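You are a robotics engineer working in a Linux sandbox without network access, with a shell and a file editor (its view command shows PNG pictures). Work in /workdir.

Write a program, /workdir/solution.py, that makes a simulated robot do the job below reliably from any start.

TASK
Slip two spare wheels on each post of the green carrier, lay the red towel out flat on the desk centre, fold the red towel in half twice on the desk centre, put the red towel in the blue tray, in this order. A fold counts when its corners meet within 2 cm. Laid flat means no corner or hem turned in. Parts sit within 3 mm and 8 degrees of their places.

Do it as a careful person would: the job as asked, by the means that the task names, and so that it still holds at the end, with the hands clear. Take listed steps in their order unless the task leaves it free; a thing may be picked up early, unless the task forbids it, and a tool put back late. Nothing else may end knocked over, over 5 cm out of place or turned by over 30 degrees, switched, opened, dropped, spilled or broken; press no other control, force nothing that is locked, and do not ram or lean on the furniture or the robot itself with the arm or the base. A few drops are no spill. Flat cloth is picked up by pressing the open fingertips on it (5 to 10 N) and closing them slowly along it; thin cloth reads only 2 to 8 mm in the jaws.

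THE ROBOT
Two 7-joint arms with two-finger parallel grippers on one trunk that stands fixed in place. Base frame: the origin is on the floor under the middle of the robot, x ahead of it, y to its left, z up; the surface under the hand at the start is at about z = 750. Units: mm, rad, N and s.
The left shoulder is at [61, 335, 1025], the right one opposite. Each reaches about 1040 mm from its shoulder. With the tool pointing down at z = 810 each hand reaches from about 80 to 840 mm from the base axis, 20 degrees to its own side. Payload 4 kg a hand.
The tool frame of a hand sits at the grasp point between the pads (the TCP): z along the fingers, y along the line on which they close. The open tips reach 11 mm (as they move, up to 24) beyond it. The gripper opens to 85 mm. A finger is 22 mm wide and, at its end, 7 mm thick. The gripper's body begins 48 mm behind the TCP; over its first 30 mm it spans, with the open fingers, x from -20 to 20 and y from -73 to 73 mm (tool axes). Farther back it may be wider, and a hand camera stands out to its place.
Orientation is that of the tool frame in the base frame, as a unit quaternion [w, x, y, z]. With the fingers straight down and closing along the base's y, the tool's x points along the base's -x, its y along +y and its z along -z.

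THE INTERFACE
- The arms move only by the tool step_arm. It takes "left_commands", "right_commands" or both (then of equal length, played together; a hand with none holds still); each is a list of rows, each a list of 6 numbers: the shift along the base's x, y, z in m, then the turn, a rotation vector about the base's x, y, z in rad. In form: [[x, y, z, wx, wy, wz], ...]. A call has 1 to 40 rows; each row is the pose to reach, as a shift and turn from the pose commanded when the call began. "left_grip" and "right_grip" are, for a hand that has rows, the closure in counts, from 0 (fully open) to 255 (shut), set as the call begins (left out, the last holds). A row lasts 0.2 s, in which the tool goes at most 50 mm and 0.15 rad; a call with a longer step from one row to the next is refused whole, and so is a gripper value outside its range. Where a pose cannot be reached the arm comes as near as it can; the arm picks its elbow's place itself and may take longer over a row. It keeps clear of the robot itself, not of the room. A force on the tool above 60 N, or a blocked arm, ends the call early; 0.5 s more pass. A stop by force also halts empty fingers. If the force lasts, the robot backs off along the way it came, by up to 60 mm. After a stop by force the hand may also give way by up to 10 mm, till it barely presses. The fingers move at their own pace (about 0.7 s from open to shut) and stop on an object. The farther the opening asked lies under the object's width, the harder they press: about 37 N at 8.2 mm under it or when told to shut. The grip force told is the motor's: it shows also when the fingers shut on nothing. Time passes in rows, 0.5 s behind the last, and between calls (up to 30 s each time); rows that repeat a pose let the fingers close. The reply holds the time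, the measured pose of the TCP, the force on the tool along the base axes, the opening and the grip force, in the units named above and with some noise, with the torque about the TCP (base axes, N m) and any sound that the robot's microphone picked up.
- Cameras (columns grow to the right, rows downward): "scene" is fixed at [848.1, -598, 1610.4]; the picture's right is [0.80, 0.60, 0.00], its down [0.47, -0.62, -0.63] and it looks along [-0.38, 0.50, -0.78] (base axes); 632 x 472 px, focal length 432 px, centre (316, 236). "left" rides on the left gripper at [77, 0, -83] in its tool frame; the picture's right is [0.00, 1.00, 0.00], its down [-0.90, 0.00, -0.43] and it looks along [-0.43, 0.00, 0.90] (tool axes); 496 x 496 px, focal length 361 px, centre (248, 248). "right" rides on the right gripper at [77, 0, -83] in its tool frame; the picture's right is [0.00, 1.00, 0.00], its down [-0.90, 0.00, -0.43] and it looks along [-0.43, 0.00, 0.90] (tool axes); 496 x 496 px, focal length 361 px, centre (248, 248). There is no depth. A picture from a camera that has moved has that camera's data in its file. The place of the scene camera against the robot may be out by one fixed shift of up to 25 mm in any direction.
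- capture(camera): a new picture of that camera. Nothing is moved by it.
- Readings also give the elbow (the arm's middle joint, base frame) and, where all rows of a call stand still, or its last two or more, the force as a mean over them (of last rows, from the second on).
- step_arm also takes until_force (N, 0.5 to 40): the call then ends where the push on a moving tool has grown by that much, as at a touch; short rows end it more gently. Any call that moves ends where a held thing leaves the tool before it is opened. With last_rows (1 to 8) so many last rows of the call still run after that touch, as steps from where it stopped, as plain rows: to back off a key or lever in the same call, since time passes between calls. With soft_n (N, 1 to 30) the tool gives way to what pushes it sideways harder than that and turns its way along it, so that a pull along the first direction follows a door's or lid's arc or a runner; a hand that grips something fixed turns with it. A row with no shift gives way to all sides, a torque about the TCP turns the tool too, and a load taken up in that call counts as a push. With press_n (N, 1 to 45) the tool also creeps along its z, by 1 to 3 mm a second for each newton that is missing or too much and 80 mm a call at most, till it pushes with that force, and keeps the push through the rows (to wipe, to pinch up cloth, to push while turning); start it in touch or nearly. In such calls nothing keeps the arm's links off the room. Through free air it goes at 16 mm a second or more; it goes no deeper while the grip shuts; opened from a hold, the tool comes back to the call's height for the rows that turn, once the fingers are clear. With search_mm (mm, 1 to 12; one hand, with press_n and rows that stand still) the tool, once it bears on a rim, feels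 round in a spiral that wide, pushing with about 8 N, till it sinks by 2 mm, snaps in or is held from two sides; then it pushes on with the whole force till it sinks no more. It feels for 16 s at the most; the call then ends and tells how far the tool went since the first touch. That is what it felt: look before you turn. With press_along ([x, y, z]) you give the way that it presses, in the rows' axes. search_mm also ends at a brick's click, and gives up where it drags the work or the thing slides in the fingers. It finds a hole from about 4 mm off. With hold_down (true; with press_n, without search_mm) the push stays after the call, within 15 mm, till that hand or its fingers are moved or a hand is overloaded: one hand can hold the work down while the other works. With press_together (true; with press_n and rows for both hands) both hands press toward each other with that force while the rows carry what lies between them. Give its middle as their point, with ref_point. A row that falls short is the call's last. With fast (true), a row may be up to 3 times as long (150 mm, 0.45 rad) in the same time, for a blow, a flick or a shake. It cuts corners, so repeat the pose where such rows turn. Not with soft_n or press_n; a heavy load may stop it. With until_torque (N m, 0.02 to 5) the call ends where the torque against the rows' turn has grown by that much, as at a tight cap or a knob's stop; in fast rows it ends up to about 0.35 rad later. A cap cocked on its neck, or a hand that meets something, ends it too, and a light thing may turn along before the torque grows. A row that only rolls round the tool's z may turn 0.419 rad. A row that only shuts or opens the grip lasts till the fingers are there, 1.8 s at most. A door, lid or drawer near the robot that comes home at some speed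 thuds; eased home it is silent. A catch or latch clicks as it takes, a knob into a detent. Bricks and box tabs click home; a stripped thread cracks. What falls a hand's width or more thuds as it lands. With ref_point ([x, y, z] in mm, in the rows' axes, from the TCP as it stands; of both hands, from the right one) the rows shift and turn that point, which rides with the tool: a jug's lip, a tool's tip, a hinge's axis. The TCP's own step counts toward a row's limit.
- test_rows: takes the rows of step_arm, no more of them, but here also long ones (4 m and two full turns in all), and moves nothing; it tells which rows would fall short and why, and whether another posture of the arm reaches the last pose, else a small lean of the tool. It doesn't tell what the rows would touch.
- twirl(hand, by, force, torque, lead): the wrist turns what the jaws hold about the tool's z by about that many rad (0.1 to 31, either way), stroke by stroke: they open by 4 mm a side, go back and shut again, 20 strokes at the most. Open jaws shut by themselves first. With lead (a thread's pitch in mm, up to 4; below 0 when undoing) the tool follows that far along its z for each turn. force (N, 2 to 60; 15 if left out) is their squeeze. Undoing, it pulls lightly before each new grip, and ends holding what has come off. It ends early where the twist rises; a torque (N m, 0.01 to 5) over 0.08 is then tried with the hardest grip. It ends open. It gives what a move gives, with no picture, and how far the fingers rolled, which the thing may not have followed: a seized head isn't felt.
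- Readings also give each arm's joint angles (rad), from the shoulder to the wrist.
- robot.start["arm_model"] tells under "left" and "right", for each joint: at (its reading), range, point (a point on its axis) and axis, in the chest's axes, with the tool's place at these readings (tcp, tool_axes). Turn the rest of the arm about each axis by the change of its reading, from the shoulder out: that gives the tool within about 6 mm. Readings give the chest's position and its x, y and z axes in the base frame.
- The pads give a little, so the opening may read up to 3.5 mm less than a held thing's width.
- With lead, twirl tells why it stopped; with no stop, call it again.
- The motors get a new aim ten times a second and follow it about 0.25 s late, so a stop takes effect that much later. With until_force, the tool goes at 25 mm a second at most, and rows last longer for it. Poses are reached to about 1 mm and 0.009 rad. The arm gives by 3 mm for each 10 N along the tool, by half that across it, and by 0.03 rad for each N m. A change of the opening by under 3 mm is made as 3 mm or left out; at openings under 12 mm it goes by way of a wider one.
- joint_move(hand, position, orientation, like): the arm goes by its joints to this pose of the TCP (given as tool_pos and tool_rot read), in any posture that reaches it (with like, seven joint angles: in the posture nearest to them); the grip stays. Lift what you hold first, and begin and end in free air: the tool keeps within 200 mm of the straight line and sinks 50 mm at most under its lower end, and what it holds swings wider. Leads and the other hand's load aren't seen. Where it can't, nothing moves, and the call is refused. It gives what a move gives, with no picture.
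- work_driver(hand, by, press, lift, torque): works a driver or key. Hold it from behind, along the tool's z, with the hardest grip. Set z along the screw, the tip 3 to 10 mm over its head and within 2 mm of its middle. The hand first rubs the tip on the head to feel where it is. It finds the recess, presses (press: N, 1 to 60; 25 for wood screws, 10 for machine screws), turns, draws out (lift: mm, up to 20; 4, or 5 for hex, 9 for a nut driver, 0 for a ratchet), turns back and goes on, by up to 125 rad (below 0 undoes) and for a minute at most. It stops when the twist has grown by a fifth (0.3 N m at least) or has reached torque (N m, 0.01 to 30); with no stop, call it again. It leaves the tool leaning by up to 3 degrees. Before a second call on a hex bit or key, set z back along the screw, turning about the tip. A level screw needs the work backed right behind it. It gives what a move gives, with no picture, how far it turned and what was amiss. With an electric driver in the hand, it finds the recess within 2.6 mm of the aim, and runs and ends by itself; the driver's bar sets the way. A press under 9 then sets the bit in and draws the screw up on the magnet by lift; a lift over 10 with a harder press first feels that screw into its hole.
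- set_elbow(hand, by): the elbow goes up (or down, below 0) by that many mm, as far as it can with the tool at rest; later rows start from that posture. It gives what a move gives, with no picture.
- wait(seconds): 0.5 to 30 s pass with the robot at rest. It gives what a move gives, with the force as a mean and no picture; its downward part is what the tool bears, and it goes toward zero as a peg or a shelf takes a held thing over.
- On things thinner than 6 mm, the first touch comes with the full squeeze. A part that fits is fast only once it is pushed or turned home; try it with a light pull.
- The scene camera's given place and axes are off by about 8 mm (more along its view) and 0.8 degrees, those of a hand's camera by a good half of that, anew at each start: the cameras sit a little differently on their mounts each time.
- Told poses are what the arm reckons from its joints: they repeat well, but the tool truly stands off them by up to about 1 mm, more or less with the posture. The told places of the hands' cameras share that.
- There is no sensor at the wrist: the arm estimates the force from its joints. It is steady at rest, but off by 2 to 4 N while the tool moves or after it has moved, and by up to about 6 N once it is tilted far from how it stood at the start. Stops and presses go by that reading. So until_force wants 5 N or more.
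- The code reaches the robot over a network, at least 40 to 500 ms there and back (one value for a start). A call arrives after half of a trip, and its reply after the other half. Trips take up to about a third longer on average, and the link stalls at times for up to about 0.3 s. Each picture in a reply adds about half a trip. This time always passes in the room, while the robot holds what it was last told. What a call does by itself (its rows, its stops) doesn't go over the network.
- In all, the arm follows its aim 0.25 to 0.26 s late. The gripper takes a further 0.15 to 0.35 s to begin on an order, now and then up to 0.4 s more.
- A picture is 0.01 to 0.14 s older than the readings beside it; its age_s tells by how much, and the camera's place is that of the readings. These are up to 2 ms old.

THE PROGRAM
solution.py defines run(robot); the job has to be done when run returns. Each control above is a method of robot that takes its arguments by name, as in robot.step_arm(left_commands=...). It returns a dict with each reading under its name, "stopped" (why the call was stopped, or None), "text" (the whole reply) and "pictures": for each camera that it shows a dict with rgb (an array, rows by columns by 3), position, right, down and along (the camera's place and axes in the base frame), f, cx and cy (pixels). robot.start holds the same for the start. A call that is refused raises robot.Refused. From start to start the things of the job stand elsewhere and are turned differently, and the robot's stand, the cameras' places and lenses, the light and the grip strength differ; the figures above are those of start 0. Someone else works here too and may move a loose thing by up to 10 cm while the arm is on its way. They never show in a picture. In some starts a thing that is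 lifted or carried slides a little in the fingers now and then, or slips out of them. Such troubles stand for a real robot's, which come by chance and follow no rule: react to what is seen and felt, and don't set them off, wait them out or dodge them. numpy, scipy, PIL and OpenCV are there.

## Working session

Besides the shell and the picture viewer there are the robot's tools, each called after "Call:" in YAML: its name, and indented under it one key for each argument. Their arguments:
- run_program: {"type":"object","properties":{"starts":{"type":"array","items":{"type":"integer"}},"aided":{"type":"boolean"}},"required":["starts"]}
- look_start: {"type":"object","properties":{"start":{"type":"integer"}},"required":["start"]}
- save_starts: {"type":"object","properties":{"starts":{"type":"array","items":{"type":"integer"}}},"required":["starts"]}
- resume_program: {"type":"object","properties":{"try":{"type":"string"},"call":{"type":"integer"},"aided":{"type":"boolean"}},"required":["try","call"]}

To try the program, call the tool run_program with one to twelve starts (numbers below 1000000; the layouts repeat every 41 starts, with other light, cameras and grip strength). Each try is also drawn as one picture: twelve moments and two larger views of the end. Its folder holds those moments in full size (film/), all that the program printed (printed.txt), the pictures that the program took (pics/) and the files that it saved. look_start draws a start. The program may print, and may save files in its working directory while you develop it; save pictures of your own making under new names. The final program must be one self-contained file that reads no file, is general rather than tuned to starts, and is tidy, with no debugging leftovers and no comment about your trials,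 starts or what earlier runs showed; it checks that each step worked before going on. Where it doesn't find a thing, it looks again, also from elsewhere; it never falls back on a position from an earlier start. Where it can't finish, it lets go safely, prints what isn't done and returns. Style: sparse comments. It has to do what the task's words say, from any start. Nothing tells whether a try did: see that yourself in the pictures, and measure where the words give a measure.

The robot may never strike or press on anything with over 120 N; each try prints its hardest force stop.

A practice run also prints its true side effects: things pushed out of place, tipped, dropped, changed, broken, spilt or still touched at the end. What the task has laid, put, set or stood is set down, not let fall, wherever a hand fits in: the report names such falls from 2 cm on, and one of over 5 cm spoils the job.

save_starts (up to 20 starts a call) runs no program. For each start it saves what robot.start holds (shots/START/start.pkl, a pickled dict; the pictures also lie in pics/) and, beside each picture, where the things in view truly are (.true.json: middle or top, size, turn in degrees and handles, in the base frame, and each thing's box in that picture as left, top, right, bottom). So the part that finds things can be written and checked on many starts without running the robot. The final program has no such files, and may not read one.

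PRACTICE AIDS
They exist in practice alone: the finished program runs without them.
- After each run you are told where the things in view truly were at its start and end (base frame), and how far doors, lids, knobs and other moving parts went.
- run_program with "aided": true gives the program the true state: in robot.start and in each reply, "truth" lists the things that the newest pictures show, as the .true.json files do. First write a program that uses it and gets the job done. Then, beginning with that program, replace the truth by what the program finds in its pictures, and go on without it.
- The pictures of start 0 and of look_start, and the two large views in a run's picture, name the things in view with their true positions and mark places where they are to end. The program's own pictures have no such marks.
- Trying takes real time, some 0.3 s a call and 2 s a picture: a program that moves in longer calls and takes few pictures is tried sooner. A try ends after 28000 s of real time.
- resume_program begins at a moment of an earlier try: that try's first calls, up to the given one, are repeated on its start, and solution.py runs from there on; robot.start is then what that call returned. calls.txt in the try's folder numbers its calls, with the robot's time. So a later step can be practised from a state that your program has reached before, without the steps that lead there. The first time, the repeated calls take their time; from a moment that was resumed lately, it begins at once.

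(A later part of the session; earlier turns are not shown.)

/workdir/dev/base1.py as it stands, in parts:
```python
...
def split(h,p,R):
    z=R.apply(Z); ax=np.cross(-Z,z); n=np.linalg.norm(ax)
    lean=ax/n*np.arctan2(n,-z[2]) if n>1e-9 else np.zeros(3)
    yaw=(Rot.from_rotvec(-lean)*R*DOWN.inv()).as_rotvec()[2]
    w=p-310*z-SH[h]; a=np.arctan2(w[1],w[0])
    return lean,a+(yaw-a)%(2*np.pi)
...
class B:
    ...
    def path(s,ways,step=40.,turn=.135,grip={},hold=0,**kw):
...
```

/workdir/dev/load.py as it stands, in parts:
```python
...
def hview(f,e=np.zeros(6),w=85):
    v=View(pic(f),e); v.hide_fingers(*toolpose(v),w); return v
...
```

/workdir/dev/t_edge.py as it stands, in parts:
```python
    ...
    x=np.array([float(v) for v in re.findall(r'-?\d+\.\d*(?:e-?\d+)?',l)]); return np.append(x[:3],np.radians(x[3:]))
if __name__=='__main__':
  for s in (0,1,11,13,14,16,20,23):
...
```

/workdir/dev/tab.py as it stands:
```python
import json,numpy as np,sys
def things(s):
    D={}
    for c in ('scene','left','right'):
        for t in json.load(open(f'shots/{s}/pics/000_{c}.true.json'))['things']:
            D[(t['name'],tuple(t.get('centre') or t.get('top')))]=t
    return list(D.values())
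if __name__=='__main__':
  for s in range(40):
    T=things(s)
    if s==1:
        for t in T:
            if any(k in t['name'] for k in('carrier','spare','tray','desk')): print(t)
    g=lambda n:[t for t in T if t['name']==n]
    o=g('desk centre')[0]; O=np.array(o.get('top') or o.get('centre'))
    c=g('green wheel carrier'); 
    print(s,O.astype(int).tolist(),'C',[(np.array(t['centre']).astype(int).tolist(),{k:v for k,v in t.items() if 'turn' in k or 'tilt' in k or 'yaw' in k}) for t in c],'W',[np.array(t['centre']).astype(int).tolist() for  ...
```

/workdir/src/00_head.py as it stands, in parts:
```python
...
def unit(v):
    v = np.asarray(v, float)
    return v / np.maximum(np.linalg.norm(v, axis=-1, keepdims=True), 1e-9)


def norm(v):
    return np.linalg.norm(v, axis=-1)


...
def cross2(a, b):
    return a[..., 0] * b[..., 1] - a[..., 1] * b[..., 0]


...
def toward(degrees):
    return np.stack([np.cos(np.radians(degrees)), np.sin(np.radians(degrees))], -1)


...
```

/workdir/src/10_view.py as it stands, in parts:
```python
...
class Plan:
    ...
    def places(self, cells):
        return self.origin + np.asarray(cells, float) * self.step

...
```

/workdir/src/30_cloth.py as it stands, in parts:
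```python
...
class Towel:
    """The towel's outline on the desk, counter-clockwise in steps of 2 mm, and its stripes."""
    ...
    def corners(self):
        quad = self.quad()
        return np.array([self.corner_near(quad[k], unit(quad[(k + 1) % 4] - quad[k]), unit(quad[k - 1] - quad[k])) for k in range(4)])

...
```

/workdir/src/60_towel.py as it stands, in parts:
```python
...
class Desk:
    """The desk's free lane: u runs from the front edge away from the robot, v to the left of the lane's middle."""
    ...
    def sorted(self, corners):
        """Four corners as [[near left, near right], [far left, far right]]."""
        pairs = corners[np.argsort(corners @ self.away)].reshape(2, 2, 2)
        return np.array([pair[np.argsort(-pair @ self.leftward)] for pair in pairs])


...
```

```bash
cd /workdir; cat src/20_parts.py; cat dev/r_towel.py dev/r_wheels.py dev/sum.py dev/mk.py dev/x4.py dev/plans.py dev/m.py; ls runs | tail -20
```

```text
# ---------------------------------------------------------------- wheels and carrier

RIM, TYRE, WHEEL_HIGH = 15.9, 25., 24.
PLATE = np.array([143.5, 59.5, 4.5])
POST_OUT, POST_HIGH, POST, BALL = 40., 57., 4.15, 52.8
LIP = 1.
GLOW = .5


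def find_edges(image, pixels, outward, span):
    """Where the image falls most steeply along each outward line, with the levels on both sides."""
    steps = np.arange(-span - 2, span + 2.01, .5)
    profile = sample(image, pixels[:, None] + steps[:, None] * outward[:, None])
    fall = -ndimage.gaussian_filter1d(profile, 1.5, axis=1, order=1, mode='nearest')
    k, n = fall[:, 4:-4].argmax(1) + 4, np.arange(len(pixels))
    a, b, c = fall[n, k - 1], fall[n, k], fall[n, k + 1]
    shift = steps[k] + .25 * np.clip((a - c) / np.minimum(a - 2 * b + c, -1e-9), -1, 1)
    return pixels + shift[:, None] * outward, profile[n, k - 4], profile[n, k + 4]


class Wheel:
    """The middle of a wheel's upper face and its axis."""

    def __init__(self, top, axis=UP):
        self.top, self.axis = np.array(top, float), unit(axis)

    @property
    def middle(self):
        return self.top - self.axis * WHEEL_HIGH / 2

    @property
    def tilt(self):
        return between(self.axis, UP)

    def circle(self, radius, n=72):
        angle = np.linspace(0, 2 * np.pi, n, endpoint=False)
        return self.top + swing(UP, self.axis).apply(radius * np.stack([np.cos(angle), np.sin(angle), 0 * angle], 1))

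    def rim_pixels(self, view, span):
        guess = view.project(self.circle(RIM))
        outward = unit(guess - view.project(self.top))
        found, bright, dark = find_edges(view.rgb[..., 1], guess, outward, max(2., view.size_of(span, self.top)))
        good = view.inside(found) & (bright > 1.6 * dark + 8)
        return found[good] if good.mean() > .5 else found[:0]

    def rim_misses(self, view, pixels):
        rays = view.rays(pixels)
        hits = view.place + rays * ((self.top - view.place) @ self.axis / (rays @ self.axis))[:, None]
        return (norm(hits - self.top) - RIM) * view.size_of(1, self.top) - GLOW

    def has_bore(self, view):
        level = [sample(view.rgb[..., 1], view.project(self.circle(radius))) for radius in (1.5, 11.)]
        return np.percentile(level[0], 25) < .75 * np.median(level[1])

    def moved(self, x):
        return Wheel(self.top + x[:3], self.axis + at(x[3:], 0) / 30)

    def refined(self, views, spans=(4., 2., 1.)):
        """The wheel near this one that the views show, or None."""
        wheel = self
        for span in spans:
            edges = [(v, e) for v in views for e in [wheel.rim_pixels(v, span)] if len(e)]
            if not edges:
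                return None
            fit = least_squares(lambda x: np.concatenate([wheel.moved(x).rim_misses(v, e) for v, e in edges] + [x / 20]),
                                np.zeros(5), loss='soft_l1', f_scale=.3)
            wheel = wheel.moved(fit.x)
        return wheel if (abs(fit.fun) < .8).sum() > 40 * len(edges) else None


def spot_wheels(view, level=DESK + 30):
    """Rough places of the white discs with a black ring round them."""
    white = cv2.GaussianBlur(view.rgb[..., 1], (0, 0), .8)
    found = []
    for threshold in (110, 80, 140, 60, 45, 33):
        for outline in cv2.findContours((white > threshold).astype(np.uint8), cv2.RETR_LIST, cv2.CHAIN_APPROX_NONE)[0]:
            if not 20 < len(outline) < 700:
                continue
            pixel, sizes, _ = cv2.fitEllipse(outline)
            if not np.isfinite(sizes).all() or not .93 < cv2.contourArea(outline) / (np.pi / 4 * np.prod(sizes) + 1e-6) < 1.05:
                continue
            wheel = Wheel(view.on_level(pixel, level))
            if not .72 < max(sizes) / view.size_of(2 * RIM, wheel.top) < 1.4 or any(norm(w.top - wheel.top) < 15 for w in found):
                continue
            outline = outline[:, 0] - np.array(pixel)
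            rim = np.median([sample(view.rgb[..., c], pixel + .7 * outline) for c in range(3)], 1)
            tyre = np.percentile(sample(white, pixel + 1.25 * outline), 85)
            if rim[1] > 1.8 * tyre + 8 and rim.min() > .55 * rim.max():
                found.append(wheel)
    return found


def greenness(view):
    """Green over red and blue: as a share of the brightness, and plainly."""
    red, green, blue = cv2.split(cv2.GaussianBlur(view.rgb.astype(np.float32), (0, 0), .6))
    return (green - np.maximum(red, blue)) / (green + 15), green - red


class Carrier:
    """The middle of the plate's upper face, its turn, and the wheels on each post."""

    def __init__(self, top, turn, load=(0, 0)):
        self.top, self.turn, self.load = np.array(top, float), turn, tuple(load)
        self.along, self.across, self.axis = turn.as_matrix().T

    def on_post(self, post, height):
        return self.top + self.along * POST_OUT * (2 * post - 1) + self.axis * height

    def upper_wheel(self, post):
        return Wheel(self.on_post(post, self.load[post] * WHEEL_HIGH + LIP), self.axis)

    def corners(self):
        return self.top + self.turn.apply(np.array(list(itertools.product((-.5, .5), (-.5, .5), (0, -1)))) * PLATE)

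    def moved(self, x):
        return Carrier(self.top + x[:3], Rot.from_rotvec(x[3:] / 50) * self.turn, self.load)

    def plate_pixels(self, view, green, span):
        corners = view.project(self.corners())
        ring = cv2.convexHull(corners.astype(np.float32), returnPoints=False)[:, 0]
        edges = []
        for i, j in zip(ring, np.roll(ring, -1)):
            if i // 2 != j // 2:
                guess = corners[i] + np.linspace(.05, .95, 24)[:, None] * (corners[j] - corners[i])
                outward = np.tile(-left_of(unit(corners[j] - corners[i])), (len(guess), 1))
                found = find_edges(green[1], guess, outward, max(2., view.size_of(span, self.top)))[0]
                good = view.inside(found) & (sample(green[0], found - 3 * outward) > .08) & (sample(green[0], found + 3 * outward) < .03)
                for post in np.flatnonzero(self.load):
                    wheel = self.upper_wheel(post)
                    for rim in (wheel.top, wheel.middle, self.on_post(post, 0)):
                        good &= norm(found - view.project(rim)) > view.size_of(TYRE + 2, rim)
                edges += [(i, j, *p) for p in found[good]]
        return np.array(edges).reshape(-1, 4)

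    def plate_misses(self, view, edges):
        corners = view.project(self.corners())
        a, b = corners[edges[:, 0].astype(int)], corners[edges[:, 1].astype(int)]
        return cross2(unit(b - a), edges[:, 2:] - a)

    def tip_circle(self, view, post):
        ball = self.on_post(post, BALL)
        middle = view.project(ball)
        return middle, view.size_of(POST, ball), toward(heading(middle - view.project(self.on_post(post, 0))) + np.linspace(-105, 105, 21))

    def tip_pixels(self, view, green, post, span):
        middle, radius, outward = self.tip_circle(view, post)
        found = find_edges(-green[1], middle + radius * outward, outward, max(1.5, radius * min(span, 2) / POST))[0]
        return found[view.inside(found) & (sample(green[0], found + 3 * outward) > .08)]

    def tip_misses(self, view, post, pixels):
        middle, radius, _ = self.tip_circle(view, post)
        return norm(pixels - middle) - radius

    def tip_contrast(self, view, green, post):
        middle, radius, outward = self.tip_circle(view, post)
        return (sample(green[0], middle + 1.35 * radius * outward) - sample(green[0], middle + .65 * radius * outward)).mean()

    def leaned(self, views, greens):
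        """This carrier with the lean that puts the tips of its bare posts where the views show them."""
        leans = [Carrier(self.top, Rot.from_rotvec([a, b, 0]) * swing(self.axis, UP) * self.turn, self.load)
                 for a in np.arange(-.16, .17, .02) for b in np.arange(-.16, .17, .02)]
        return max(leans, key=lambda c: sum(c.tip_contrast(v, g, p) for v, g in zip(views, greens) for p in (0, 1) if not c.load[p]))

    def evidence(self, views, greens, span, posts):
        """Functions that tell, in pixels, how far a carrier is from the edges seen near this one's."""
        terms = []
        for view, green in zip(views, greens):
            terms.append(partial(Carrier.plate_misses, view=view, edges=self.plate_pixels(view, green, span)))
            for post in posts:
                if self.load[post]:
                    terms.append(partial(Carrier.wheel_misses, view=view, post=post, pixels=self.upper_wheel(post).rim_pixels(view, span)))
                else:
                    terms.append(partial(Carrier.tip_misses, view=view, post=post, pixels=self.tip_pixels(view, green, post, span)))
        return terms

    def wheel_misses(self, view, post, pixels):
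        return .6 * self.upper_wheel(post).rim_misses(view, pixels)

    def refined(self, views):
        """The carrier near this one that the views show, or None."""
        carrier, greens = self, [greenness(v) for v in views]
        for span, posts in ((9., ()), (4., ()), (5., (0, 1)), (2.5, (0, 1)), (1.2, (0, 1))):
            if span == 5. and not all(self.load):
                carrier = carrier.leaned(views, greens)
            terms, stiff = carrier.evidence(views, greens, span, posts), np.array([0, 0, 1, 5, 5, 0]) * (not posts) + .1
            fit = least_squares(lambda x: np.concatenate([t(carrier.moved(x)) for t in terms] + [x * stiff]),
                                np.zeros(6), loss='soft_l1', f_scale=span / 3)
            carrier = carrier.moved(fit.x)
        hits = np.array([(abs(t(carrier)) < 1.2).sum() for t in terms]).reshape(-1, 3).sum(0)
        return carrier if hits[0] > 20 and hits[1:].min() > 10 and abs(carrier.top[2] - DESK - 12) < 9 else None

    def counted(self, view):
        """This carrier with as many wheels on each post as the view shows."""
        spotted, load = spot_wheels(view, DESK + 50), []
        for post in (0, 1):
            guesses = [w for w in spotted if norm((w.top - self.on_post(post, 36))[:2]) < 20]
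            guesses += [Wheel(self.on_post(post, n * WHEEL_HIGH + LIP), self.axis) for n in (1, 2)]
            wheel = next((w for guess in guesses for w in [guess.refined([view])] if w), None)
            load.append(int(np.clip(round((wheel.top - self.top) @ self.axis / WHEEL_HIGH), 1, 2)) if wheel else 0)
        return Carrier(self.top, self.turn, load)

    def stands(self, view):
        """False if the view shows that the plate is no longer here."""
        edges = self.plate_pixels(view, greenness(view), 5.)
        misses = abs(self.plate_misses(view, edges)) / view.size_of(1, self.top)
        LOG('stands', len(misses), np.percentile(misses, [50, 75]) if len(misses) else None)
        return len(misses) > 8 and np.percentile(misses, 75) < 2


def spot_carrier(view, like=None):
    """Rough place of the green plate, which wheels may partly hide."""
    mask = cv2.morphologyEx((greenness(view)[0] > .08).astype(np.uint8), cv2.MORPH_OPEN, np.ones((2, 2)))
    patches = [view.on_level(outline[:, 0], DESK + 11)[:, :2].astype(np.float32)
               for outline in cv2.findContours(mask, cv2.RETR_EXTERNAL, cv2.CHAIN_APPROX_NONE)[0] if len(outline) > 20]
    groups = [np.concatenate([p for p in patches if norm(p.mean(0) - q.mean(0)) < 140]) for q in patches]
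    best = 30, None
    for points in patches + groups:
        middle, (a, b), angle = cv2.minAreaRect(points)
        miss, angle = abs(max(a, b) - PLATE[0]) + abs(min(a, b) - PLATE[1]), angle + 90 * (a < b)
        if like and toward(angle) @ like.along[:2] < 0:
            angle += 180
        if miss < best[0]:
            best = miss, Carrier(at(middle, DESK + 14), Rot.from_euler('z', angle, degrees=True))
    return best[1]


def run(robot):
    rig = Rig(robot)
    rig.repose('left', *parking('left'))
    m = Mounting(rig)
    try:
        m.locate()
        m.see_carrier()
        Laundry(rig, m.carrier).run()
    except GiveUp as e:
        print('Not done:', e)
    print('END', rig.state['clock'])
def run(robot):
    rig = Rig(robot)
    rig.repose('left', *parking('left'))
    m = Mounting(rig)
    try:
        m.run()
    except GiveUp as e:
        print('Not done:', e)
    print('END', m.carrier.load, rig.state['clock'])
import sys,re,ast,numpy as np
np.set_printoptions(precision=0,suppress=True,linewidth=220)
run=sys.argv[1]
num=lambda l:[float(x) for x in re.findall(r'-?\d+\.?\d*',l)]
I=lambda a:np.round(a).astype(int).tolist()
for s in sys.argv[2:]:
    last=None; rounds=0; o=None; out=[]; jaws=''; seen=[]
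    for l in open(f'/workdir/runs/{run}_start{s}/log.txt'):
        l=l.rstrip()
        if l.startswith('  look'):
            t=ast.literal_eval(l[l.index('['):])
            if t: last=np.array(t[0][0],float)
        elif l.startswith('tray') and 'desk' in l: hd=np.radians(num(l[l.index('desk'):])[0]); A=np.array([[np.cos(hd),np.sin(hd)],[-np.sin(hd),np.cos(hd)]])
        elif l.startswith('choose'): rounds+=1
        elif l.startswith('matched'):
            P=last[:,:2]@A.T; k=np.argsort(P[:,0]); n,f=k[:2],k[2:]; f=f[np.argsort(-P[f,1])]; n=n[np.argsort(P[n,1])]; o=np.r_[f,n]
            out.append(f'\n  rounds {rounds}'); rounds=0
        elif l.startswith('pinched'): jaws=' '.join('%.0f'%x for x in num(l))
        elif l.startswith('fold1 seen'): seen=' seen-true '+str(I(np.reshape(num(l)[1:],(2,2))-last[o][:2,:2]))
        elif l.startswith('fold2 seen'):
            v=num(l)[1:]; T=np.reshape(v[2:],(2,3)); T=T[(T[:,:2]@A[0]).argmax()]; C=last[o]; k=np.argsort(C[:,2])[:2]; k=k[C[k,2].argmax()]
            seen=' seen-true '+str(I(np.array(v[:2])-C[k,:2]))
        elif 'SHORT' in l: out.append('\n'+l[:150])
        elif l.startswith('verdict'): out.append('\n   '+l[:150])
        elif re.match('first_fold|second_fold|stow',l):
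            C=last[o]; R=(C[:,:2]-C[0,:2])@A.T; D=np.linalg.norm(R[:,None]-R,axis=2); name,ok=l.split()[:2]; v=num(l)
            if ok!='True': out.append(f'\n   {name} {ok} jaws {jaws}')
            elif name=='first_fold':
                a=(C[0]-C[1])[:2]; a/=np.linalg.norm(a); M=np.array([[a[1],-a[0]],a]).T
                out.append(f'\n   f1 L {I((C[3]-C[0])[:2]@M)} R {I((C[2]-C[1])[:2]@M)} jaws {jaws}{seen} dims {I(v[8:12])}')
            else:
                x=f'{seen} flaps {I((C[:,:2]-T[:2])@A.T)}' if name!='stow' else f' {I(R)}'
                out.append(f'\n   {name[:4]} MAX {D.max():.0f} jaws {jaws}{x} z {I(C[:,2]-750)} dims {I(v[8:12])}')
    print('==',s,''.join(out), f'\n  rounds {rounds} unfinished' if rounds else '')
"usage: mk.py RUN START BODY -> solution.py that goes on from a resumed state"
import sys,re,glob,numpy as np
run,s,body=sys.argv[1:4]
L=open(f'/workdir/runs/{run}_start{s}/log.txt').read().split('\n')
num=lambda l:[float(x) for x in re.findall(r'-?\d+\.?\d*',l)]
g=lambda k:[num(l) for l in L if l.startswith(k)]
E={h:([0]*7 if not g('calibrated '+h) else g('calibrated '+h)[-1])[1:] for h in ('left','right')}
sv=g('survey')[-1]; tr=g('tray')[0]; ca=g('carrier')[-1]
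src=''.join(open(f).read() for f in sorted(glob.glob('/workdir/src/[0-8]*.py')))
src+=f'''

def resumed(robot):
    rig = Rig(robot)
    for h, e in {E}.items():
        rig.errors[h] = np.append(e[:3], np.radians(e[3:6]))
    carrier = Carrier({ca[2:5]}, Rot.from_euler('z', {ca[8]}, degrees=True))
    L = Laundry(rig, carrier)
    L.desk = Desk(np.array({sv[:2]}), toward({tr[4]}), carrier, np.array({sv[4:6]}))
    L.desk.put_tray(np.array({tr[:2]}), unit({tr[2:4]}))
    L.middle = L.desk.spot(205)[:2]
    return rig, L


def T(rig, tag='', cam='scene'):
    rig.call('capture', camera=cam)
    for t in rig.state['truth']:
        if t['name'] == 'red towel':
            C = np.array(t['own_corners'])
            print(tag, C.astype(int).tolist(), t['top_z'], *[(h[0], np.round(rig.place(h) + rig.turn(h).apply(24 * UP)).astype(int).tolist(), rig.opening(h), rig.state[h + '_ft_force'][2]) for h in HANDS if rig.place(h)[2] < 960])
            return C

'''+open(f'/workdir/dev/{body}.py').read()
open('/workdir/solution.py','w').write(src)
P = dict(a=26, b=30, phi=45, w=66, thick=12, h=30, lean=0, drag=20, wide=60, press=0)
P.update(PARAMS)


def O(rig, tag, cam='scene'):
    rig.call('capture', camera=cam)
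    for t in rig.state['truth']:
        if t['name'] == 'red towel':
            C = np.array(t['own_corners'])
            O.k = getattr(O, 'k', np.argsort(C[:, 2]))
            C = C[O.k]
            print(tag, 'MAX %.0f' % norm(C[:, None, :2] - C[:, :2]).max(), (C[1:] - C[0])[:, :2].astype(int).tolist(), 'z', (C[:, 2] - 750).astype(int).tolist(), 'top', t['top_z'] - 750, 'jaw', rig.opening('left'))


def run(robot):
    rig, self = resumed(robot)
    self.bearer = hand = 'left'
    self.middle = next(np.mean(t['own_corners'], 0)[:2] - [90, 60] for t in rig.state['truth'] if t['name'] == 'red towel')
    towel = Towel(rig.look('right'), self.middle, DESK + 18)
    O(rig, 'start')
    near, far, along, aside = self.frame(towel)
    free = (far @ aside).argmax()
    tray, lengthwise = self.desk.tray
    across = OUTWARD[hand] * left_of(lengthwise)
    point = far[free] - P['a'] * along - P['b'] * aside
    out = toward(P['phi']) @ [along, aside]
    side = heading(out) - 90 * OUTWARD[hand]
    if P['phi'] < 20:
        side += 180
    turn = reaching(hand, at(point, 760), leaning(-out, 12) * pointing(side))[1] * (leaning(-out, 12) * pointing(side)).inv() * pointing(side)
    self.pinch({hand: (point, turn)}, P['w'], (*np.arange(P['w'] - 11, 20, -11.), 0), P['thick'], -out, 1)
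    O(rig, 'pinched', hand)
    offset = np.array([along, aside]) @ (point - np.mean([near, far], (0, 1)))
    ahead, length = unit(offset @ [lengthwise, across]), norm(abs(offset) + [100, 72])
    goal = tray + (offset - (P['w'] / 2 - 8) * toward(P['phi'])) @ [lengthwise, across]
    side += heading(lengthwise) - heading(along)

    def way(origin, steps):
        return {hand: [(at(origin + v * ahead, DESK + z), leaning(ahead, P['lean']) * pointing(side)) for v, z in steps]}

    L, d = length, P['drag']
    self.carry(way(point, ((-15, 60), (-.3 * L, .6 * L), (-.5 * L, L + 55))), 25)
    self.carry(way(goal, ((-.72 * L - d, L + 55),)), 25)
    O(rig, 'hang')
    self.carry(way(goal, ((-.72 * L - d, L), (-.6 * L - d, .78 * L), (-.3 * L - d, .55 * L), (-.1 * L - d, .3 * L), (-d / 2, P['h'] + 10), (0, P['h']))), 15)
    O(rig, 'down', hand)
    self.let_go([hand], P['wide'])
    O(rig, 'laid', hand)
    for back in (0, 50, 100)[:P['press']]:
        spot = goal - back * ahead
        self.carry({hand: [(at(spot, DESK + 70), pointing(side))]}, 25)
        rig.move({hand: (rig.place(hand) - 62 * UP, rig.turn(hand))}, pace=5, until_force=6)
        rig.shift({hand: 60 * UP})
        O(rig, 'pressed', hand)
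    self.find_tray()
    LOGPIC(rig, self.view, Towel(self.view, tray, DESK + 20))
import sys,glob,cv2,numpy as np,os
run=sys.argv[1]; S=sys.argv[2:]
sc=float(os.environ.get('SC',.48)); W=int(os.environ.get('W',8)); rows=[]
a,b=[int(x) if x else None for x in os.environ.get('R',':').split(':')]
for s in S:
    F=sorted(glob.glob(f'/workdir/runs/{run}_start{s}/plan_*.jpg'))[a:b]
    ims=[cv2.resize(cv2.imread(f),None,fx=sc,fy=sc,interpolation=cv2.INTER_AREA) for f in F]
    for im,f in zip(ims,F): cv2.putText(im,f'{s}: {int(f[-9:-4])/10}',(4,16),0,.55,(255,0,0),1)
    rows+=ims
while len(rows)%W: rows.append(rows[0]*0)
cv2.imwrite('/workdir/v/a.png',np.vstack([np.hstack(rows[i:i+W]) for i in range(0,len(rows),W)]))
import sys,cv2,numpy as np,glob,os
# m.py out cols scale files...
out,cols,sc=sys.argv[1],int(sys.argv[2]),float(sys.argv[3])
ims=[]
for f in sys.argv[4:]:
    im=cv2.imread(f); im=cv2.resize(im,None,fx=sc,fy=sc,interpolation=cv2.INTER_AREA if sc<1 else cv2.INTER_CUBIC)
    cv2.putText(im,os.path.basename(f)[:-4],(3,14),0,0.5,(0,0,0),3); cv2.putText(im,os.path.basename(f)[:-4],(3,14),0,0.5,(0,255,255),1); ims.append(im)
H=max(i.shape[0] for i in ims); W=max(i.shape[1] for i in ims)
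ims=[cv2.copyMakeBorder(i,0,H-i.shape[0],0,W-i.shape[1],0) for i in ims]
while len(ims)%cols: ims.append(ims[0]*0)
cv2.imwrite(out,np.vstack([np.hstack(ims[i:i+cols]) for i in range(0,len(ims),cols)]))
035_start3
035_start7
035_start9
036_start1
036_start13
036_start18
036_start3
037_start18
038_start18
039_start18
040_start18
041_start18
042_start1
042_start13
042_start18
042_start2
042_start3
042_start4
042_start6
042_start8
```

View /workdir/v/a.png

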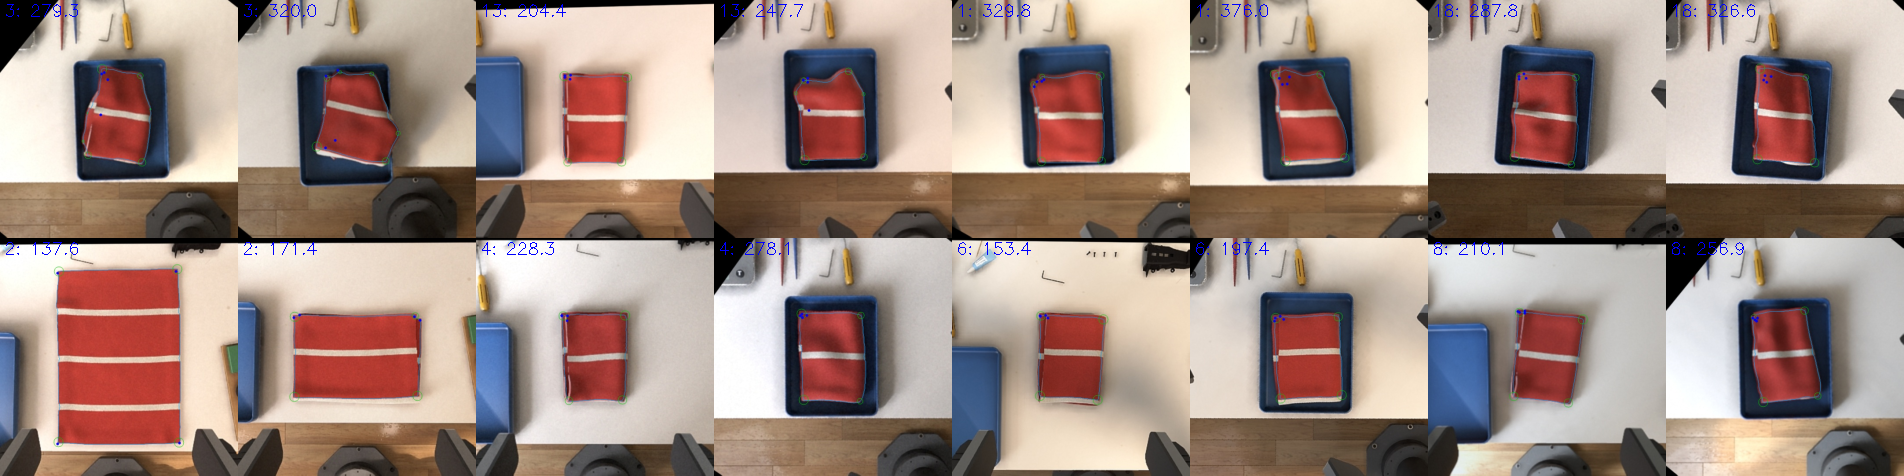

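```bash
cd /workdir; python dev/sum.py 042 1 2 3 4 6 8 13 18 | cut -c1-200
```

```text
== 1 
  rounds 2
   f1 L [-6, 13] R [8, 11] jaws 4 5 seen-true [[-3, -1], [6, 5]] dims [185, 185, 279, 282]
   seco MAX 17 jaws 8 9 seen-true [1, -3] flaps [[6, 46], [-1, 41], [7, 54], [1, 58]] z [3, 29, 17, 10] dims [197, 197, 132, 145]
   verdict {'phi': 0, 'a': 33, 'b': 40, 'h': 40, 'floor': 0, 'thick': 12}
  SHORT 259.1 ['left hand out of reach, approached as far as the arm can: row 1 (row 1: joint 4 at its end (1 is at the shoulder); short by 0.0 mm and
  SHORT 261.0 ['left hand out of reach, approached as far as the arm can: row 1 (row 1: joint 4 at its end (1 is at the shoulder); short by 0.0 mm and
  SHORT 262.3 ['left hand out of reach, approached as far as the arm can: row 1 (row 1: joint 4 at its end (1 is at the shoulder); short by 8.0 mm and
   stow MAX 21 jaws 15 [[0, 0], [-5, -3], [-4, 12], [-10, 17]] z [7, 28, 19, 9] dims [204, 201, 138, 152]
   verdict {'phi': 0, 'a': 44, 'b': 40, 'h': 20, 'floor': 1, 'thick': 4}
   stow MAX 27 jaws 16 [[0, 0], [4, -5], [-1, 11], [-12, 17]] z [7, 33, 14, 11] dims [197, 202, 142, 160]
   verdict {'phi': 90, 'a': 32, 'b': 48, 'h': 30, 'floor': 1, 'thick': 4}
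   stow MAX 23 jaws 16 [[0, 0], [16, -5], [13, 18], [-1, 11]] z [15, 57, 39, 7] dims [213, 197, 143, 115]
   verdict {'phi': 90, 'a': 32, 'b': 48, 'h': 30, 'floor': 1, 'thick': 4}
   stow False jaws 10
   verdict {'phi': 0, 'a': 33, 'b': 40, 'h': 30, 'floor': 1, 'thick': 12}
  SHORT 431.3 ['left hand out of reach, approached as far as the arm can: row 1 (row 1: the arm is stretched; short by 0.0 mm and 0.08 rad)']
  SHORT 433.0 ['left hand out of reach, approached as far as the arm can: row 1 (row 1: joint 4 at its end (1 is at the shoulder); short by 0.0 mm and
   stow False jaws 10
   verdict {'phi': 90, 'a': 32, 'b': 48, 'h': 30, 'floor': 1, 'thick': 4}
   stow MAX 35 jaws 17 [[0, 0], [23, 18], [14, 32], [-4, 5]] z [13, 39, 27, 7] dims [211, 199, 154, 64] 
== 2 
  rounds 2
   f1 L [-7, 13] R [7, 13] jaws 4 4 seen-true [[2, 0], [4, 2]] dims [188, 185, 281, 285]
   seco MAX 14 jaws 9 6 seen-true [0, -1] flaps [[10, 41], [3, 42], [8, 52], [4, 54]] z [4, 24, 18, 9] dims [198, 199, 132, 147]
   verdict {'phi': 0, 'a': 33, 'b': 40, 'h': 20, 'floor': 0, 'thick': 12}
  SHORT 231.7 ['left hand out of reach, approached as far as the arm can: row 2 (row 2: joint 4 at its end (1 is at the shoulder); short by 0.0 mm and
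  SHORT 233.1 ['left hand out of reach, approached as far as the arm can: row 1 (row 1: joint 4 at its end (1 is at the shoulder); short by 0.0 mm and
   stow MAX 234 jaws 14 [[0, 0], [95, 192], [98, 203], [88, 217]] z [3, 18, 14, 7] dims [186, 171, 128, 231]
   verdict {'phi': 90, 'a': 32, 'b': 40, 'h': 30, 'floor': 1, 'thick': 12}
   stow False jaws 10
   verdict {'phi': 90, 'a': 32, 'b': 48, 'h': 20, 'floor': 1, 'thick': 4} 
== 3 
  rounds 2
   f1 L [-10, 13] R [6, 18] jaws 4 4 seen-true [[-1, 1], [2, 3]] dims [188, 185, 281, 288]
   seco MAX 25 jaws 9 9 seen-true [-2, -3] flaps [[16, 38], [-3, 30], [13, 44], [8, 53]] z [3, 23, 22, 9] dims [198, 201, 129, 149]
   verdict {'phi': 0, 'a': 44, 'b': 40, 'h': 20, 'floor': 0, 'thick': 4}
   stow MAX 79 jaws 15 [[0, 0], [70, -12], [79, 1], [74, 8]] z [7, 19, 16, 7] dims [191, 190, 138, 117]
   verdict {'phi': 90, 'a': 32, 'b': 40, 'h': 40, 'floor': 1, 'thick': 12}
   stow MAX 96 jaws 16 [[0, 0], [96, -8], [93, -2], [80, -16]] z [13, 50, 15, 7] dims [200, 195, 148, 91]
   verdict {'phi': 0, 'a': 33, 'b': 40, 'h': 30, 'floor': 1, 'thick': 12}
  SHORT 299.6 ['left hand out of reach, approached as far as the arm can: row 1 (row 1: joint 6 at its end (1 is at the shoulder); short by 0.0 mm and
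  SHORT 300.4 ['left hand out of reach, approached as far as the arm can: row 1 (row 1: joint 6 at its end (1 is at the shoulder); short by 13.0 mm an
   stow MAX 178 jaws 26 [[0, 0], [159, -6], [146, 21], [-17, 22]] z [12, 7, 7, 7] dims [169, 227, 206, 109]
   verdict {'phi': 90, 'a': 32, 'b': 40, 'h': 30, 'floor': 1, 'thick': 12}
   stow False jaws 9
   verdict {'phi': 90, 'a': 32, 'b': 48, 'h': 40, 'floor': 1, 'thick': 4}
   stow False jaws 3
   verdict {'phi': 90, 'a': 32, 'b': 48, 'h': 30, 'floor': 1, 'thick': 4}
   stow False jaws 8 
== 4 
  rounds 2
   f1 L [-1, 13] R [11, 15] jaws 4 4 seen-true [[-1, -2], [4, 4]] dims [187, 184, 281, 285]
   seco MAX 17 jaws 9 6 seen-true [-1, -1] flaps [[5, 42], [-6, 43], [6, 55], [5, 55]] z [3, 30, 14, 9] dims [198, 197, 130, 145]
   verdict {'phi': 0, 'a': 33, 'b': 40, 'h': 40, 'floor': 0, 'thick': 12}
  SHORT 252.3 ['left hand out of reach, approached as far as the arm can: row 1 (row 1: the arm is stretched; short by 0.0 mm and 0.07 rad)']
  SHORT 253.9 ['left hand out of reach, approached as far as the arm can: row 1 (row 1: joint 4 at its end (1 is at the shoulder); short by 0.0 mm and
  SHORT 256.0 ['left hand out of reach, approached as far as the arm can: row 2 (row 2: joint 4 at its end (1 is at the shoulder); short by 12.0 mm an
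   stow MAX 15 jaws 14 [[0, 0], [5, -10], [8, 1], [4, 5]] z [7, 30, 18, 13] dims [198, 199, 135, 140]
   verdict {'phi': 0, 'a': 44, 'b': 40, 'h': 30, 'floor': 1, 'thick': 4}
   stow MAX 38 jaws 15 [[0, 0], [32, -21], [31, -8], [15, 1]] z [7, 17, 7, 8] dims [192, 202, 141, 135]
   verdict {'phi': 0, 'a': 44, 'b': 40, 'h': 30, 'floor': 1, 'thick': 4}
   stow MAX 44 jaws 18 [[0, 0], [37, -24], [37, -13], [19, 1]] z [7, 17, 8, 7] dims [194, 205, 141, 137]
   verdict {'phi': 90, 'a': 32, 'b': 48, 'h': 40, 'floor': 1, 'thick': 4}
   stow MAX 59 jaws 14 [[0, 0], [48, -35], [44, -16], [20, 0]] z [7, 18, 7, 11] dims [189, 201, 139, 139] 
== 6 
  rounds 1
   f1 L [-3, 12] R [6, 10] jaws 4 4 seen-true [[5, -2], [0, 1]] dims [195, 201, 280, 281]
   seco MAX 19 jaws 7 8 seen-true [-3, -1] flaps [[12, 45], [6, 40], [11, 58], [10, 57]] z [4, 30, 14, 8] dims [187, 187, 135, 147]
   verdict {'phi': 0, 'a': 44, 'b': 40, 'h': 30, 'floor': 0, 'thick': 4}
   stow MAX 21 jaws 17 [[0, 0], [-7, -8], [-4, 11], [-11, 13]] z [9, 30, 17, 11] dims [187, 187, 141, 147]
   verdict {'phi': 0, 'a': 44, 'b': 40, 'h': 20, 'floor': 1, 'thick': 4}
   stow MAX 29 jaws 16 [[0, 0], [0, -8], [-1, 10], [-20, 13]] z [9, 26, 14, 11] dims [184, 183, 143, 148]
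   verdict {'phi': 90, 'a': 32, 'b': 40, 'h': 20, 'floor': 1, 'thick': 12}
   stow MAX 30 jaws 14 [[0, 0], [7, -8], [4, 10], [-12, -15]] z [10, 31, 16, 13] dims [202, 193, 135, 126]
   verdict {'phi': 90, 'a': 32, 'b': 48, 'h': 40, 'floor': 1, 'thick': 4}
   stow MAX 29 jaws 16 [[0, 0], [11, 2], [18, 16], [-6, -1]] z [7, 37, 25, 13] dims [206, 193, 134, 109] 
== 8 
  rounds 2
   f1 L [-7, 12] R [7, 13] jaws 4 4 seen-true [[3, -2], [4, 4]] dims [186, 184, 281, 285]
   seco MAX 16 jaws 8 6 seen-true [-2, -2] flaps [[15, 41], [10, 41], [14, 57], [12, 53]] z [3, 29, 17, 10] dims [196, 198, 131, 150]
   verdict {'phi': 90, 'a': 32, 'b': 48, 'h': 40, 'floor': 0, 'thick': 4}
   stow MAX 11 jaws 17 [[0, 0], [7, -2], [7, 9], [3, 4]] z [7, 40, 18, 12] dims [201, 201, 134, 121]
   verdict {'phi': 90, 'a': 32, 'b': 40, 'h': 30, 'floor': 1, 'thick': 12}
   stow MAX 29 jaws 19 [[0, 0], [23, -17], [19, 3], [12, 1]] z [7, 45, 18, 13] dims [196, 196, 139, 125]
   verdict {'phi': 0, 'a': 33, 'b': 40, 'h': 40, 'floor': 1, 'thick': 12}
  SHORT 318.2 ['left hand out of reach, approached as far as the arm can: row 2 (row 2: joint 6 at its end (1 is at the shoulder); short by 0.0 mm and
  SHORT 319.4 ['left hand out of reach, approached as far as the arm can: row 2 (row 2: joint 6 at its end (1 is at the shoulder); short by 14.0 mm an
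   stow MAX 36 jaws 14 [[0, 0], [8, -19], [0, 13], [-3, 15]] z [7, 41, 29, 9] dims [194, 202, 136, 143]
   verdict {'phi': 90, 'a': 32, 'b': 40, 'h': 30, 'floor': 1, 'thick': 12}
   stow MAX 50 jaws 14 [[0, 0], [14, -15], [-2, 22], [-8, 30]] z [7, 31, 29, 7] dims [170, 200, 141, 130] 
== 13 
  rounds 2
   f1 L [-5, 12] R [10, 13] jaws 5 4 seen-true [[-5, 3], [3, 4]] dims [184, 185, 280, 283]
   seco MAX 14 jaws 8 6 seen-true [0, -3] flaps [[8, 41], [-1, 42], [7, 54], [3, 54]] z [3, 32, 18, 6] dims [199, 198, 129, 144]
   verdict {'phi': 0, 'a': 44, 'b': 40, 'h': 30, 'floor': 0, 'thick': 4}
   stow MAX 73 jaws 16 [[0, 0], [64, 3], [69, 13], [73, 3]] z [7, 23, 12, 7] dims [186, 193, 139, 153]
   verdict {'phi': 0, 'a': 33, 'b': 40, 'h': 40, 'floor': 1, 'thick': 12}
  SHORT 265.6 ['left hand out of reach, approached as far as the arm can: row 2 (row 2: joint 4 at its end (1 is at the shoulder); short by 0.0 mm and
  SHORT 267.7 ['left hand out of reach, approached as far as the arm can: row 1 (row 1: joint 4 at its end (1 is at the shoulder); short by 0.0 mm and
   stow MAX 68 jaws 17 [[0, 0], [60, -11], [60, 1], [67, -13]] z [7, 26, 9, 7] dims [184, 204, 140, 133]
   verdict {'phi': 0, 'a': 33, 'b': 40, 'h': 40, 'floor': 1, 'thick': 12}
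  SHORT 309.2 ['left hand out of reach, approached as far as the arm can: row 1 (row 1: joint 4 at its end (1 is at the shoulder); short by 0.0 mm and
  SHORT 311.0 ['left hand out of reach, approached as far as the arm can: row 1 (row 1: joint 4 at its end (1 is at the shoulder); short by 0.0 mm and
  SHORT 311.9 ['left hand out of reach, approached as far as the arm can: row 1 (row 1: joint 4 at its end (1 is at the shoulder); short by 7.0 mm and
   stow MAX 64 jaws 16 [[0, 0], [51, -15], [56, -6], [61, -20]] z [7, 35, 10, 7] dims [174, 210, 137, 150]
   verdict {'phi': 90, 'a': 32, 'b': 40, 'h': 30, 'floor': 1, 'thick': 12}
   stow MAX 75 jaws 15 [[0, 0], [65, -18], [71, -1], [74, -9]] z [7, 32, 22, 9] dims [188, 188, 138, 129] 
== 18 
  rounds 2
   f1 L [-4, 13] R [6, 14] jaws 4 4 seen-true [[2, 0], [3, 2]] dims [184, 187, 282, 287]
   seco MAX 13 jaws 7 9 seen-true [-1, -1] flaps [[11, 37], [6, 37], [13, 43], [9, 50]] z [3, 28, 15, 10] dims [197, 203, 131, 144]
   verdict {'phi': 90, 'a': 32, 'b': 48, 'h': 40, 'floor': 0, 'thick': 4}
   stow MAX 17 jaws 18 [[0, 0], [14, -10], [14, -4], [6, 4]] z [7, 30, 17, 13] dims [201, 209, 138, 116]
   verdict {'phi': 0, 'a': 33, 'b': 40, 'h': 20, 'floor': 1, 'thick': 12}
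  SHORT 260.6 ['left hand out of reach, approached as far as the arm can: row 1 (row 1: the arm is stretched; short by 0.0 mm and 0.07 rad)']
  SHORT 262.1 ['left hand out of reach, approached as far as the arm can: row 1 (row 1: joint 4 at its end (1 is at the shoulder); short by 0.0 mm and
   stow MAX 16 jaws 16 [[0, 0], [2, -16], [12, -11], [6, 0]] z [7, 30, 14, 13] dims [191, 205, 138, 130]
   verdict {'phi': 90, 'a': 32, 'b': 40, 'h': 20, 'floor': 1, 'thick': 12}
   stow MAX 19 jaws 17 [[0, 0], [13, -10], [15, 4], [5, 7]] z [7, 58, 47, 16] dims [214, 200, 138, 113]
   verdict {'phi': 90, 'a': 32, 'b': 48, 'h': 20, 'floor': 1, 'thick': 4}
   stow False jaws 11
   verdict {'phi': 90, 'a': 32, 'b': 40, 'h': 30, 'floor': 1, 'thick': 12}
   stow False jaws 7
   verdict {'phi': 90, 'a': 32, 'b': 40, 'h': 40, 'floor': 1, 'thick': 12}
   stow MAX 45 jaws 15 [[0, 0], [32, 14], [32, 32], [10, 7]] z [11, 70, 37, 19] dims [215, 185, 139, 87] 
```

```bash
cd /workdir; cat dev/load.py; ls runs | awk -F_ '{a[$1]=a[$1]" "$2} END{for(k in a) print k, a[k]}' | sort | tail -16 | sed 's/start//g'; ls runs/042_start8; ls runs/042_start8/pics | head -8; ls runs/042_start8/pics | wc -l; grep -n "look\|fold\|stow" runs/042_start8/log.txt | cut -c1-150 | sed -n 14,40p; head -5 runs/042_start8/calls.txt | cut -c1-200
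```

```text
import json,glob,cv2,numpy as np,sys,os,time
np.set_printoptions(precision=2,suppress=True,linewidth=200)
def lib(*parts):
    ns={}
    for f in sorted(glob.glob('/workdir/src/*.py')):
        exec(compile(open(f).read(),f,'exec'),ns)
    return ns
globals().update({k:v for k,v in lib().items() if not k.startswith('__')})
def pic(f):
    d=json.load(open(f[:-4]+'.json')); d['rgb']=cv2.imread(f)[...,::-1]; return d
def pics(run,cam): return sorted(glob.glob(f'/workdir/runs/{run}/pics/*_{cam}.png'))
sys.path.insert(0,'/workdir/dev')
from tab import things
def tile(ims,cols,out='/workdir/v/a.png',sc=1.):
    ims=[cv2.resize(i,None,fx=sc,fy=sc,interpolation=cv2.INTER_AREA if sc<1 else cv2.INTER_CUBIC) for i in ims]
    ims=[np.dstack([i]*3) if i.ndim==2 else i for i in ims]
    H=max(i.shape[0] for i in ims); W=max(i.shape[1] for i in ims)
    ims=[cv2.copyMakeBorder(np.ascontiguousarray(i),0,H-i.shape[0],0,W-i.shape[1],0) for i in ims]
    while len(ims)%cols: ims.append(ims[0]*0)
    cv2.imwrite(out,np.vstack([np.hstack(ims[i:i+cols]) for i in range(0,len(ims),cols)])[...,::-1])
def toolpose(v):
    place,axes=v.told
    M=np.array([[0,1,0],[-.903,0,-.43],[-.43,0,.903]]).T
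    R=Rot.from_matrix(axes@np.linalg.inv(M)); return place-R.apply(LENS_AT),R
def hview(f,e=np.zeros(6),w=85):
    v=View(pic(f),e); v.hide_fingers(*toolpose(v),w); return v
def drawtowel(v,t,truth=None,half=260,extra=()):
    im=t.plan.warp(v,v.rgb,753).copy(); P=lambda p:tuple(np.round(t.plan.cells(p)).astype(int))
    im[(t.plan.warp(v,v.clear,753)==0)]//=2
    if not t.found: return im
    cv2.polylines(im,[np.round(t.plan.cells(t.outline)).astype(np.int32)],True,(0,160,255),1)
    im[t.stripes>0]=(im[t.stripes>0]*[.6,1,1]).astype(np.uint8)
    for k in t.tips(): cv2.circle(im,P(k.point),int(2+10*k.score),(0,200,0),1)
    if truth is not None:
        for c in truth: cv2.circle(im,P(np.array(c)),4,(0,0,255),-1)
    for a,b,c in extra: cv2.line(im,P(a),P(b),c,2)
    c=np.round(t.plan.cells(t.middle)); im=cv2.getRectSubPix(im,(2*half,2*half),(float(c[0]),float(c[1])))
    return np.ascontiguousarray(im.transpose(1,0,2)[::-1,::-1])
027  0 1 11 13 14 16 18 20 23 3
028  11 13 16 18 20 3 7 9
029  3
030  3
031  3
032  11 13 16 18 3 9
033  1 13 16 18 3 7
034  1 13 16 18 3 7
035  1 13 16 3 7 9
036  1 13 18 3
037  18
038  18
039  18
040  18
041  18
042  1 13 18 2 3 4 6 8
calls.txt
film
film.png
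log.txt
pics
plan_00550.jpg
plan_00956.jpg
plan_01378.jpg
plan_01724.jpg
plan_02101.jpg
plan_02569.jpg
plan_02985.jpg
plan_03387.jpg
plan_03798.jpg
printed.txt
solution.py
000_left.json
000_left.png
000_right.json
000_right.png
000_scene.json
000_scene.png
006_right.json
006_right.png
60
53:  look right 137.8 [([[836.0, 87.0, 753.0], [819.0, -185.0, 759.0], [429.0, -159.0, 757.0], [453.0, 114.0, 754.0]], 0.99, 759.0)]
58:  look left 141.9 [([[836.0, 87.0, 753.0], [819.0, -185.0, 759.0], [429.0, -159.0, 757.0], [453.0, 114.0, 754.0]], 0.99, 759.0)]
63:fold1 guess [ 698.75   97.6   682.94 -177.87]
64:  look left 161.8 [([[704.0, 90.0, 753.0], [676.0, -185.0, 759.0], [550.0, -160.0, 866.0], [571.0, 112.0, 863.0]], 0.53, 882.0)]
65:  look right 161.8 [([[704.0, 90.0, 753.0], [676.0, -185.0, 759.0], [550.0, -160.0, 866.0], [570.0, 112.0, 864.0]], 0.53, 882.0)]
66:fold1 seen [ 707.24   88.05  680.42 -181.37]
71:  look right 172.4 [([[717.0, 87.0, 753.0], [677.0, -186.0, 754.0], [686.0, -174.0, 762.0], [712.0, 100.0, 764.0]], 0.53, 767.0)]
72:first_fold True [ 529.34  118.73  502.21 -160.98  713.76   98.31  684.43 -185.54] [185.54 183.87] [281.03 285.36] 52855.0
76:fold2 guess [712.79  90.37]
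77:  look right 195.5 [([[708.0, 71.0, 753.0], [700.0, -21.0, 834.0], [704.0, -24.0, 868.0], [703.0, 84.0, 764.0]], 0.28, 868.0)]
78:fold2 seen [701.39  82.58] {'left': ([551.21,  -3.69, 836.09]), 'right': ([695.47, -21.64, 836.21])}
80:fold2 guess [701.39  82.58]
81:  look right 197.6 [([[709.0, 71.0, 753.0], [695.0, 24.0, 795.0], [700.0, 23.0, 828.0], [705.0, 84.0, 763.0]], 0.27, 828.0)]
82:fold2 seen [704.15  81.48] {'left': ([547.53,  40.22, 795.  ]), 'right': ([690.86,  24.24, 795.88])}
84:fold2 guess [704.15  81.48]
85:  look right 199.1 [([[710.0, 73.0, 753.0], [699.0, 32.0, 785.0], [704.0, 32.0, 818.0], [706.0, 86.0, 762.0]], 0.27, 818.0)]
86:fold2 seen [704.09  84.5 ] {'left': ([550.29,  47.7 , 786.9 ]), 'right': ([694.64,  32.14, 785.88])}
90:  look right 210.1 [([[710.0, 73.0, 753.0], [705.0, 73.0, 779.0], [709.0, 89.0, 767.0], [707.0, 85.0, 760.0]], 0.27, 789.0)]
91:second_fold True [513.11  99.8  498.25 -30.07 708.89  87.25 694.04 -61.65] [196.18 198.32] [130.72 149.64] 27644.0
95:  look right 213.8 [([[710.0, 73.0, 753.0], [705.0, 73.0, 779.0], [709.0, 89.0, 767.0], [707.0, 85.0, 760.0]], 0.27, 789.0)]
105:  look right 256.9 [([[631.0, 316.0, 757.0], [638.0, 314.0, 790.0], [638.0, 325.0, 768.0], [634.0, 320.0, 762.0]], 0.24, 797.0)]
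107:stow True [445.89 301.88 461.23 168.29 644.94 326.86 658.44 206.56] [200.61 200.9 ] [134.47 121.05] 26695.0
117:  look right 298.5 [([[621.0, 308.0, 757.0], [644.0, 291.0, 795.0], [640.0, 311.0, 768.0], [633.0, 309.0, 763.0]], 0.25, 798.0)]
119:stow True [447.99 307.95 449.29 168.81 643.79 312.   644.6  186.69] [195.85 196.13] [139.15 125.31] 26666.0
131:  look right 338.7 [([[643.0, 306.0, 757.0], [651.0, 287.0, 791.0], [643.0, 319.0, 779.0], [640.0, 321.0, 759.0]], 0.27, 795.0)]
133:stow True [453.02 302.98 456.41 166.77 645.51 324.51 657.61 181.84] [193.69 201.77] [136.25 143.18] 29050.0
143:  look right 379.8 [([[633.0, 292.0, 757.0], [647.0, 277.0, 781.0], [631.0, 314.0, 779.0], [625.0, 322.0, 757.0]], 0.24, 802.0)]
1 8.1 s joint_move
2 16.6 s joint_move
3 18.0 s step_arm
4 18.3 s capture
5 21.9 s step_arm
```

```bash
cd /workdir; cat > dev/t_chk.py <<'EOF'
from load import *
import re,ast
import load
num=lambda l:[float(x) for x in re.findall(r'-?\d+\.?\d*',l)]
def cases(kind, runs):
    for d in sorted(glob.glob('/workdir/runs/0*')):
        if int(os.path.basename(d)[:3]) not in runs or not os.path.exists(d+'/log.txt'): continue
        L=open(d+'/log.txt').read().split('\n'); calls=[l.split() for l in open(d+'/calls.txt')]
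        caps=[c for c in calls if 'capture' in c]
        E=None; last=None
        for l in L:
            if l.startswith('calibrated right'): v=num(l); E=np.append(v[1:4],np.radians(v[4:7]))
            if l.startswith('tray') and 'desk' in l: hd=num(l[l.index('desk'):])[0]
            if l.startswith('  look right'):
                t=ast.literal_eval(l[l.index('['):]); last=(num(l)[0],np.array(t[0][0]) if t else None)
            if l.startswith(kind) and E is not None and last[1] is not None:
                n=[c[0] for c in caps if abs(float(c[1])-last[0])<.06]
                f=d+'/pics/%03d_right.png'%int(n[-1]) if n else ''
                if os.path.exists(f): yield os.path.basename(d),l,hview(f,E),last[1],hd
if __name__=='__main__':
  for kind,level in (('first_fold',10),('second_fold',18)):
    for name,l,v,C,hd in cases(kind,range(32,43)):
        m=np.reshape(num(l)[:8],(4,2)).mean(0); t=Towel(v,m,750+level)
        desk=Desk(np.zeros(2),toward(hd),None,None); c=desk.sorted(t.corners()); along=unit((c[1]-c[0]).mean(0))
        miss=[norm(t.outline-k).min() for k in c.reshape(4,2)]
        D=norm(C[:,None,:2]-C[:,:2]); err=D.max() if level>10 else np.sort(D,1)[:,1].max()
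        S=t.plan.places(np.argwhere(t.stripes)[:,::-1]); back=cross2(unit(c[1,0]-c[1,1]),S-c[1,1]); side=(S-c[1,1])@unit(c[1,0]-c[1,1])/norm(c[1,0]-c[1,1])
        st=[np.median(back[(abs(side-a)<.15)&(back<150)]) if ((abs(side-a)<.15)&(back<150)).any() else 0 for a in (.2,.8)]
        print(kind[:3],name.replace('start',''),l.split()[1][0],'err %3.0f'%err,np.round(np.r_[norm(c[1]-c[0]),norm(c[:,0]-c[:,1])]).astype(int),'miss %.0f'%max(miss),'area %.1f'%(t.area/1000),'stripe',np.round(st).astype(int))
EOF
cd dev; python t_chk.py 2>&1 | sort -k1,1 -k5,5n | cut -c1-110; rm -f log.txt
```

```text
fir 032_18 T err  12 [383 391 274 273] miss 4 area 107.0 stripe [95 92]
sec 032_11 F err 278 [271 224 253 113] miss 114 area 32.6 stripe [0 0]
sec 032_11 F err 280 [382 380 268 265] miss 3 area 103.3 stripe [79 82]
```

```bash
cd /workdir; ls runs/042_start8/pics | grep png | tr '\n' ' '; grep capture runs/042_start8/calls.txt | tr '\n' ';'; cat runs/042_start8/pics/006_right.json
```

```text
000_left.png 000_right.png 000_scene.png 006_right.png 009_right.png 011_right.png 014_right.png 016_right.png 018_right.png 021_right.png 023_right.png 026_right.png 028_right.png 031_right.png 033_right.png 057_right.png 080_right.png 082_left.png 094_left.png 095_right.png 101_right.png 115_right.png 118_right.png 120_right.png 125_right.png 127_right.png 148_right.png 169_right.png 189_right.png 209_right.png 4 18.3 s capture;6 22.2 s capture;8 26.1 s capture;10 28.2 s capture;12 30.6 s capture;14 32.8 s capture;16 36.7 s capture;18 41.3 s capture;20 45.1 s capture;22 47.7 s capture;24 51.5 s capture;26 55.3 s capture;43 95.9 s capture;60 138.1 s capture;62 142.2 s capture;72 162.0 s capture;73 162.5 s capture;78 172.7 s capture;90 195.8 s capture;92 197.8 s capture;94 199.3 s capture;98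 210.3 s capture;100 214.0 s capture;118 257.1 s capture;136 298.7 s capture;154 338.9 s capture;172 380.0 s capture;{"position": [539.5, -370.2, 1143.2], "right": [-0.0766, -0.9971, 0.0023], "down": [-0.997, 0.0766, 0.0109], "along": [-0.011, -0.0015, -1.0], "f": 360.6, "cx": 248.0, "cy": 248.0, "age_s": 0.092}
```

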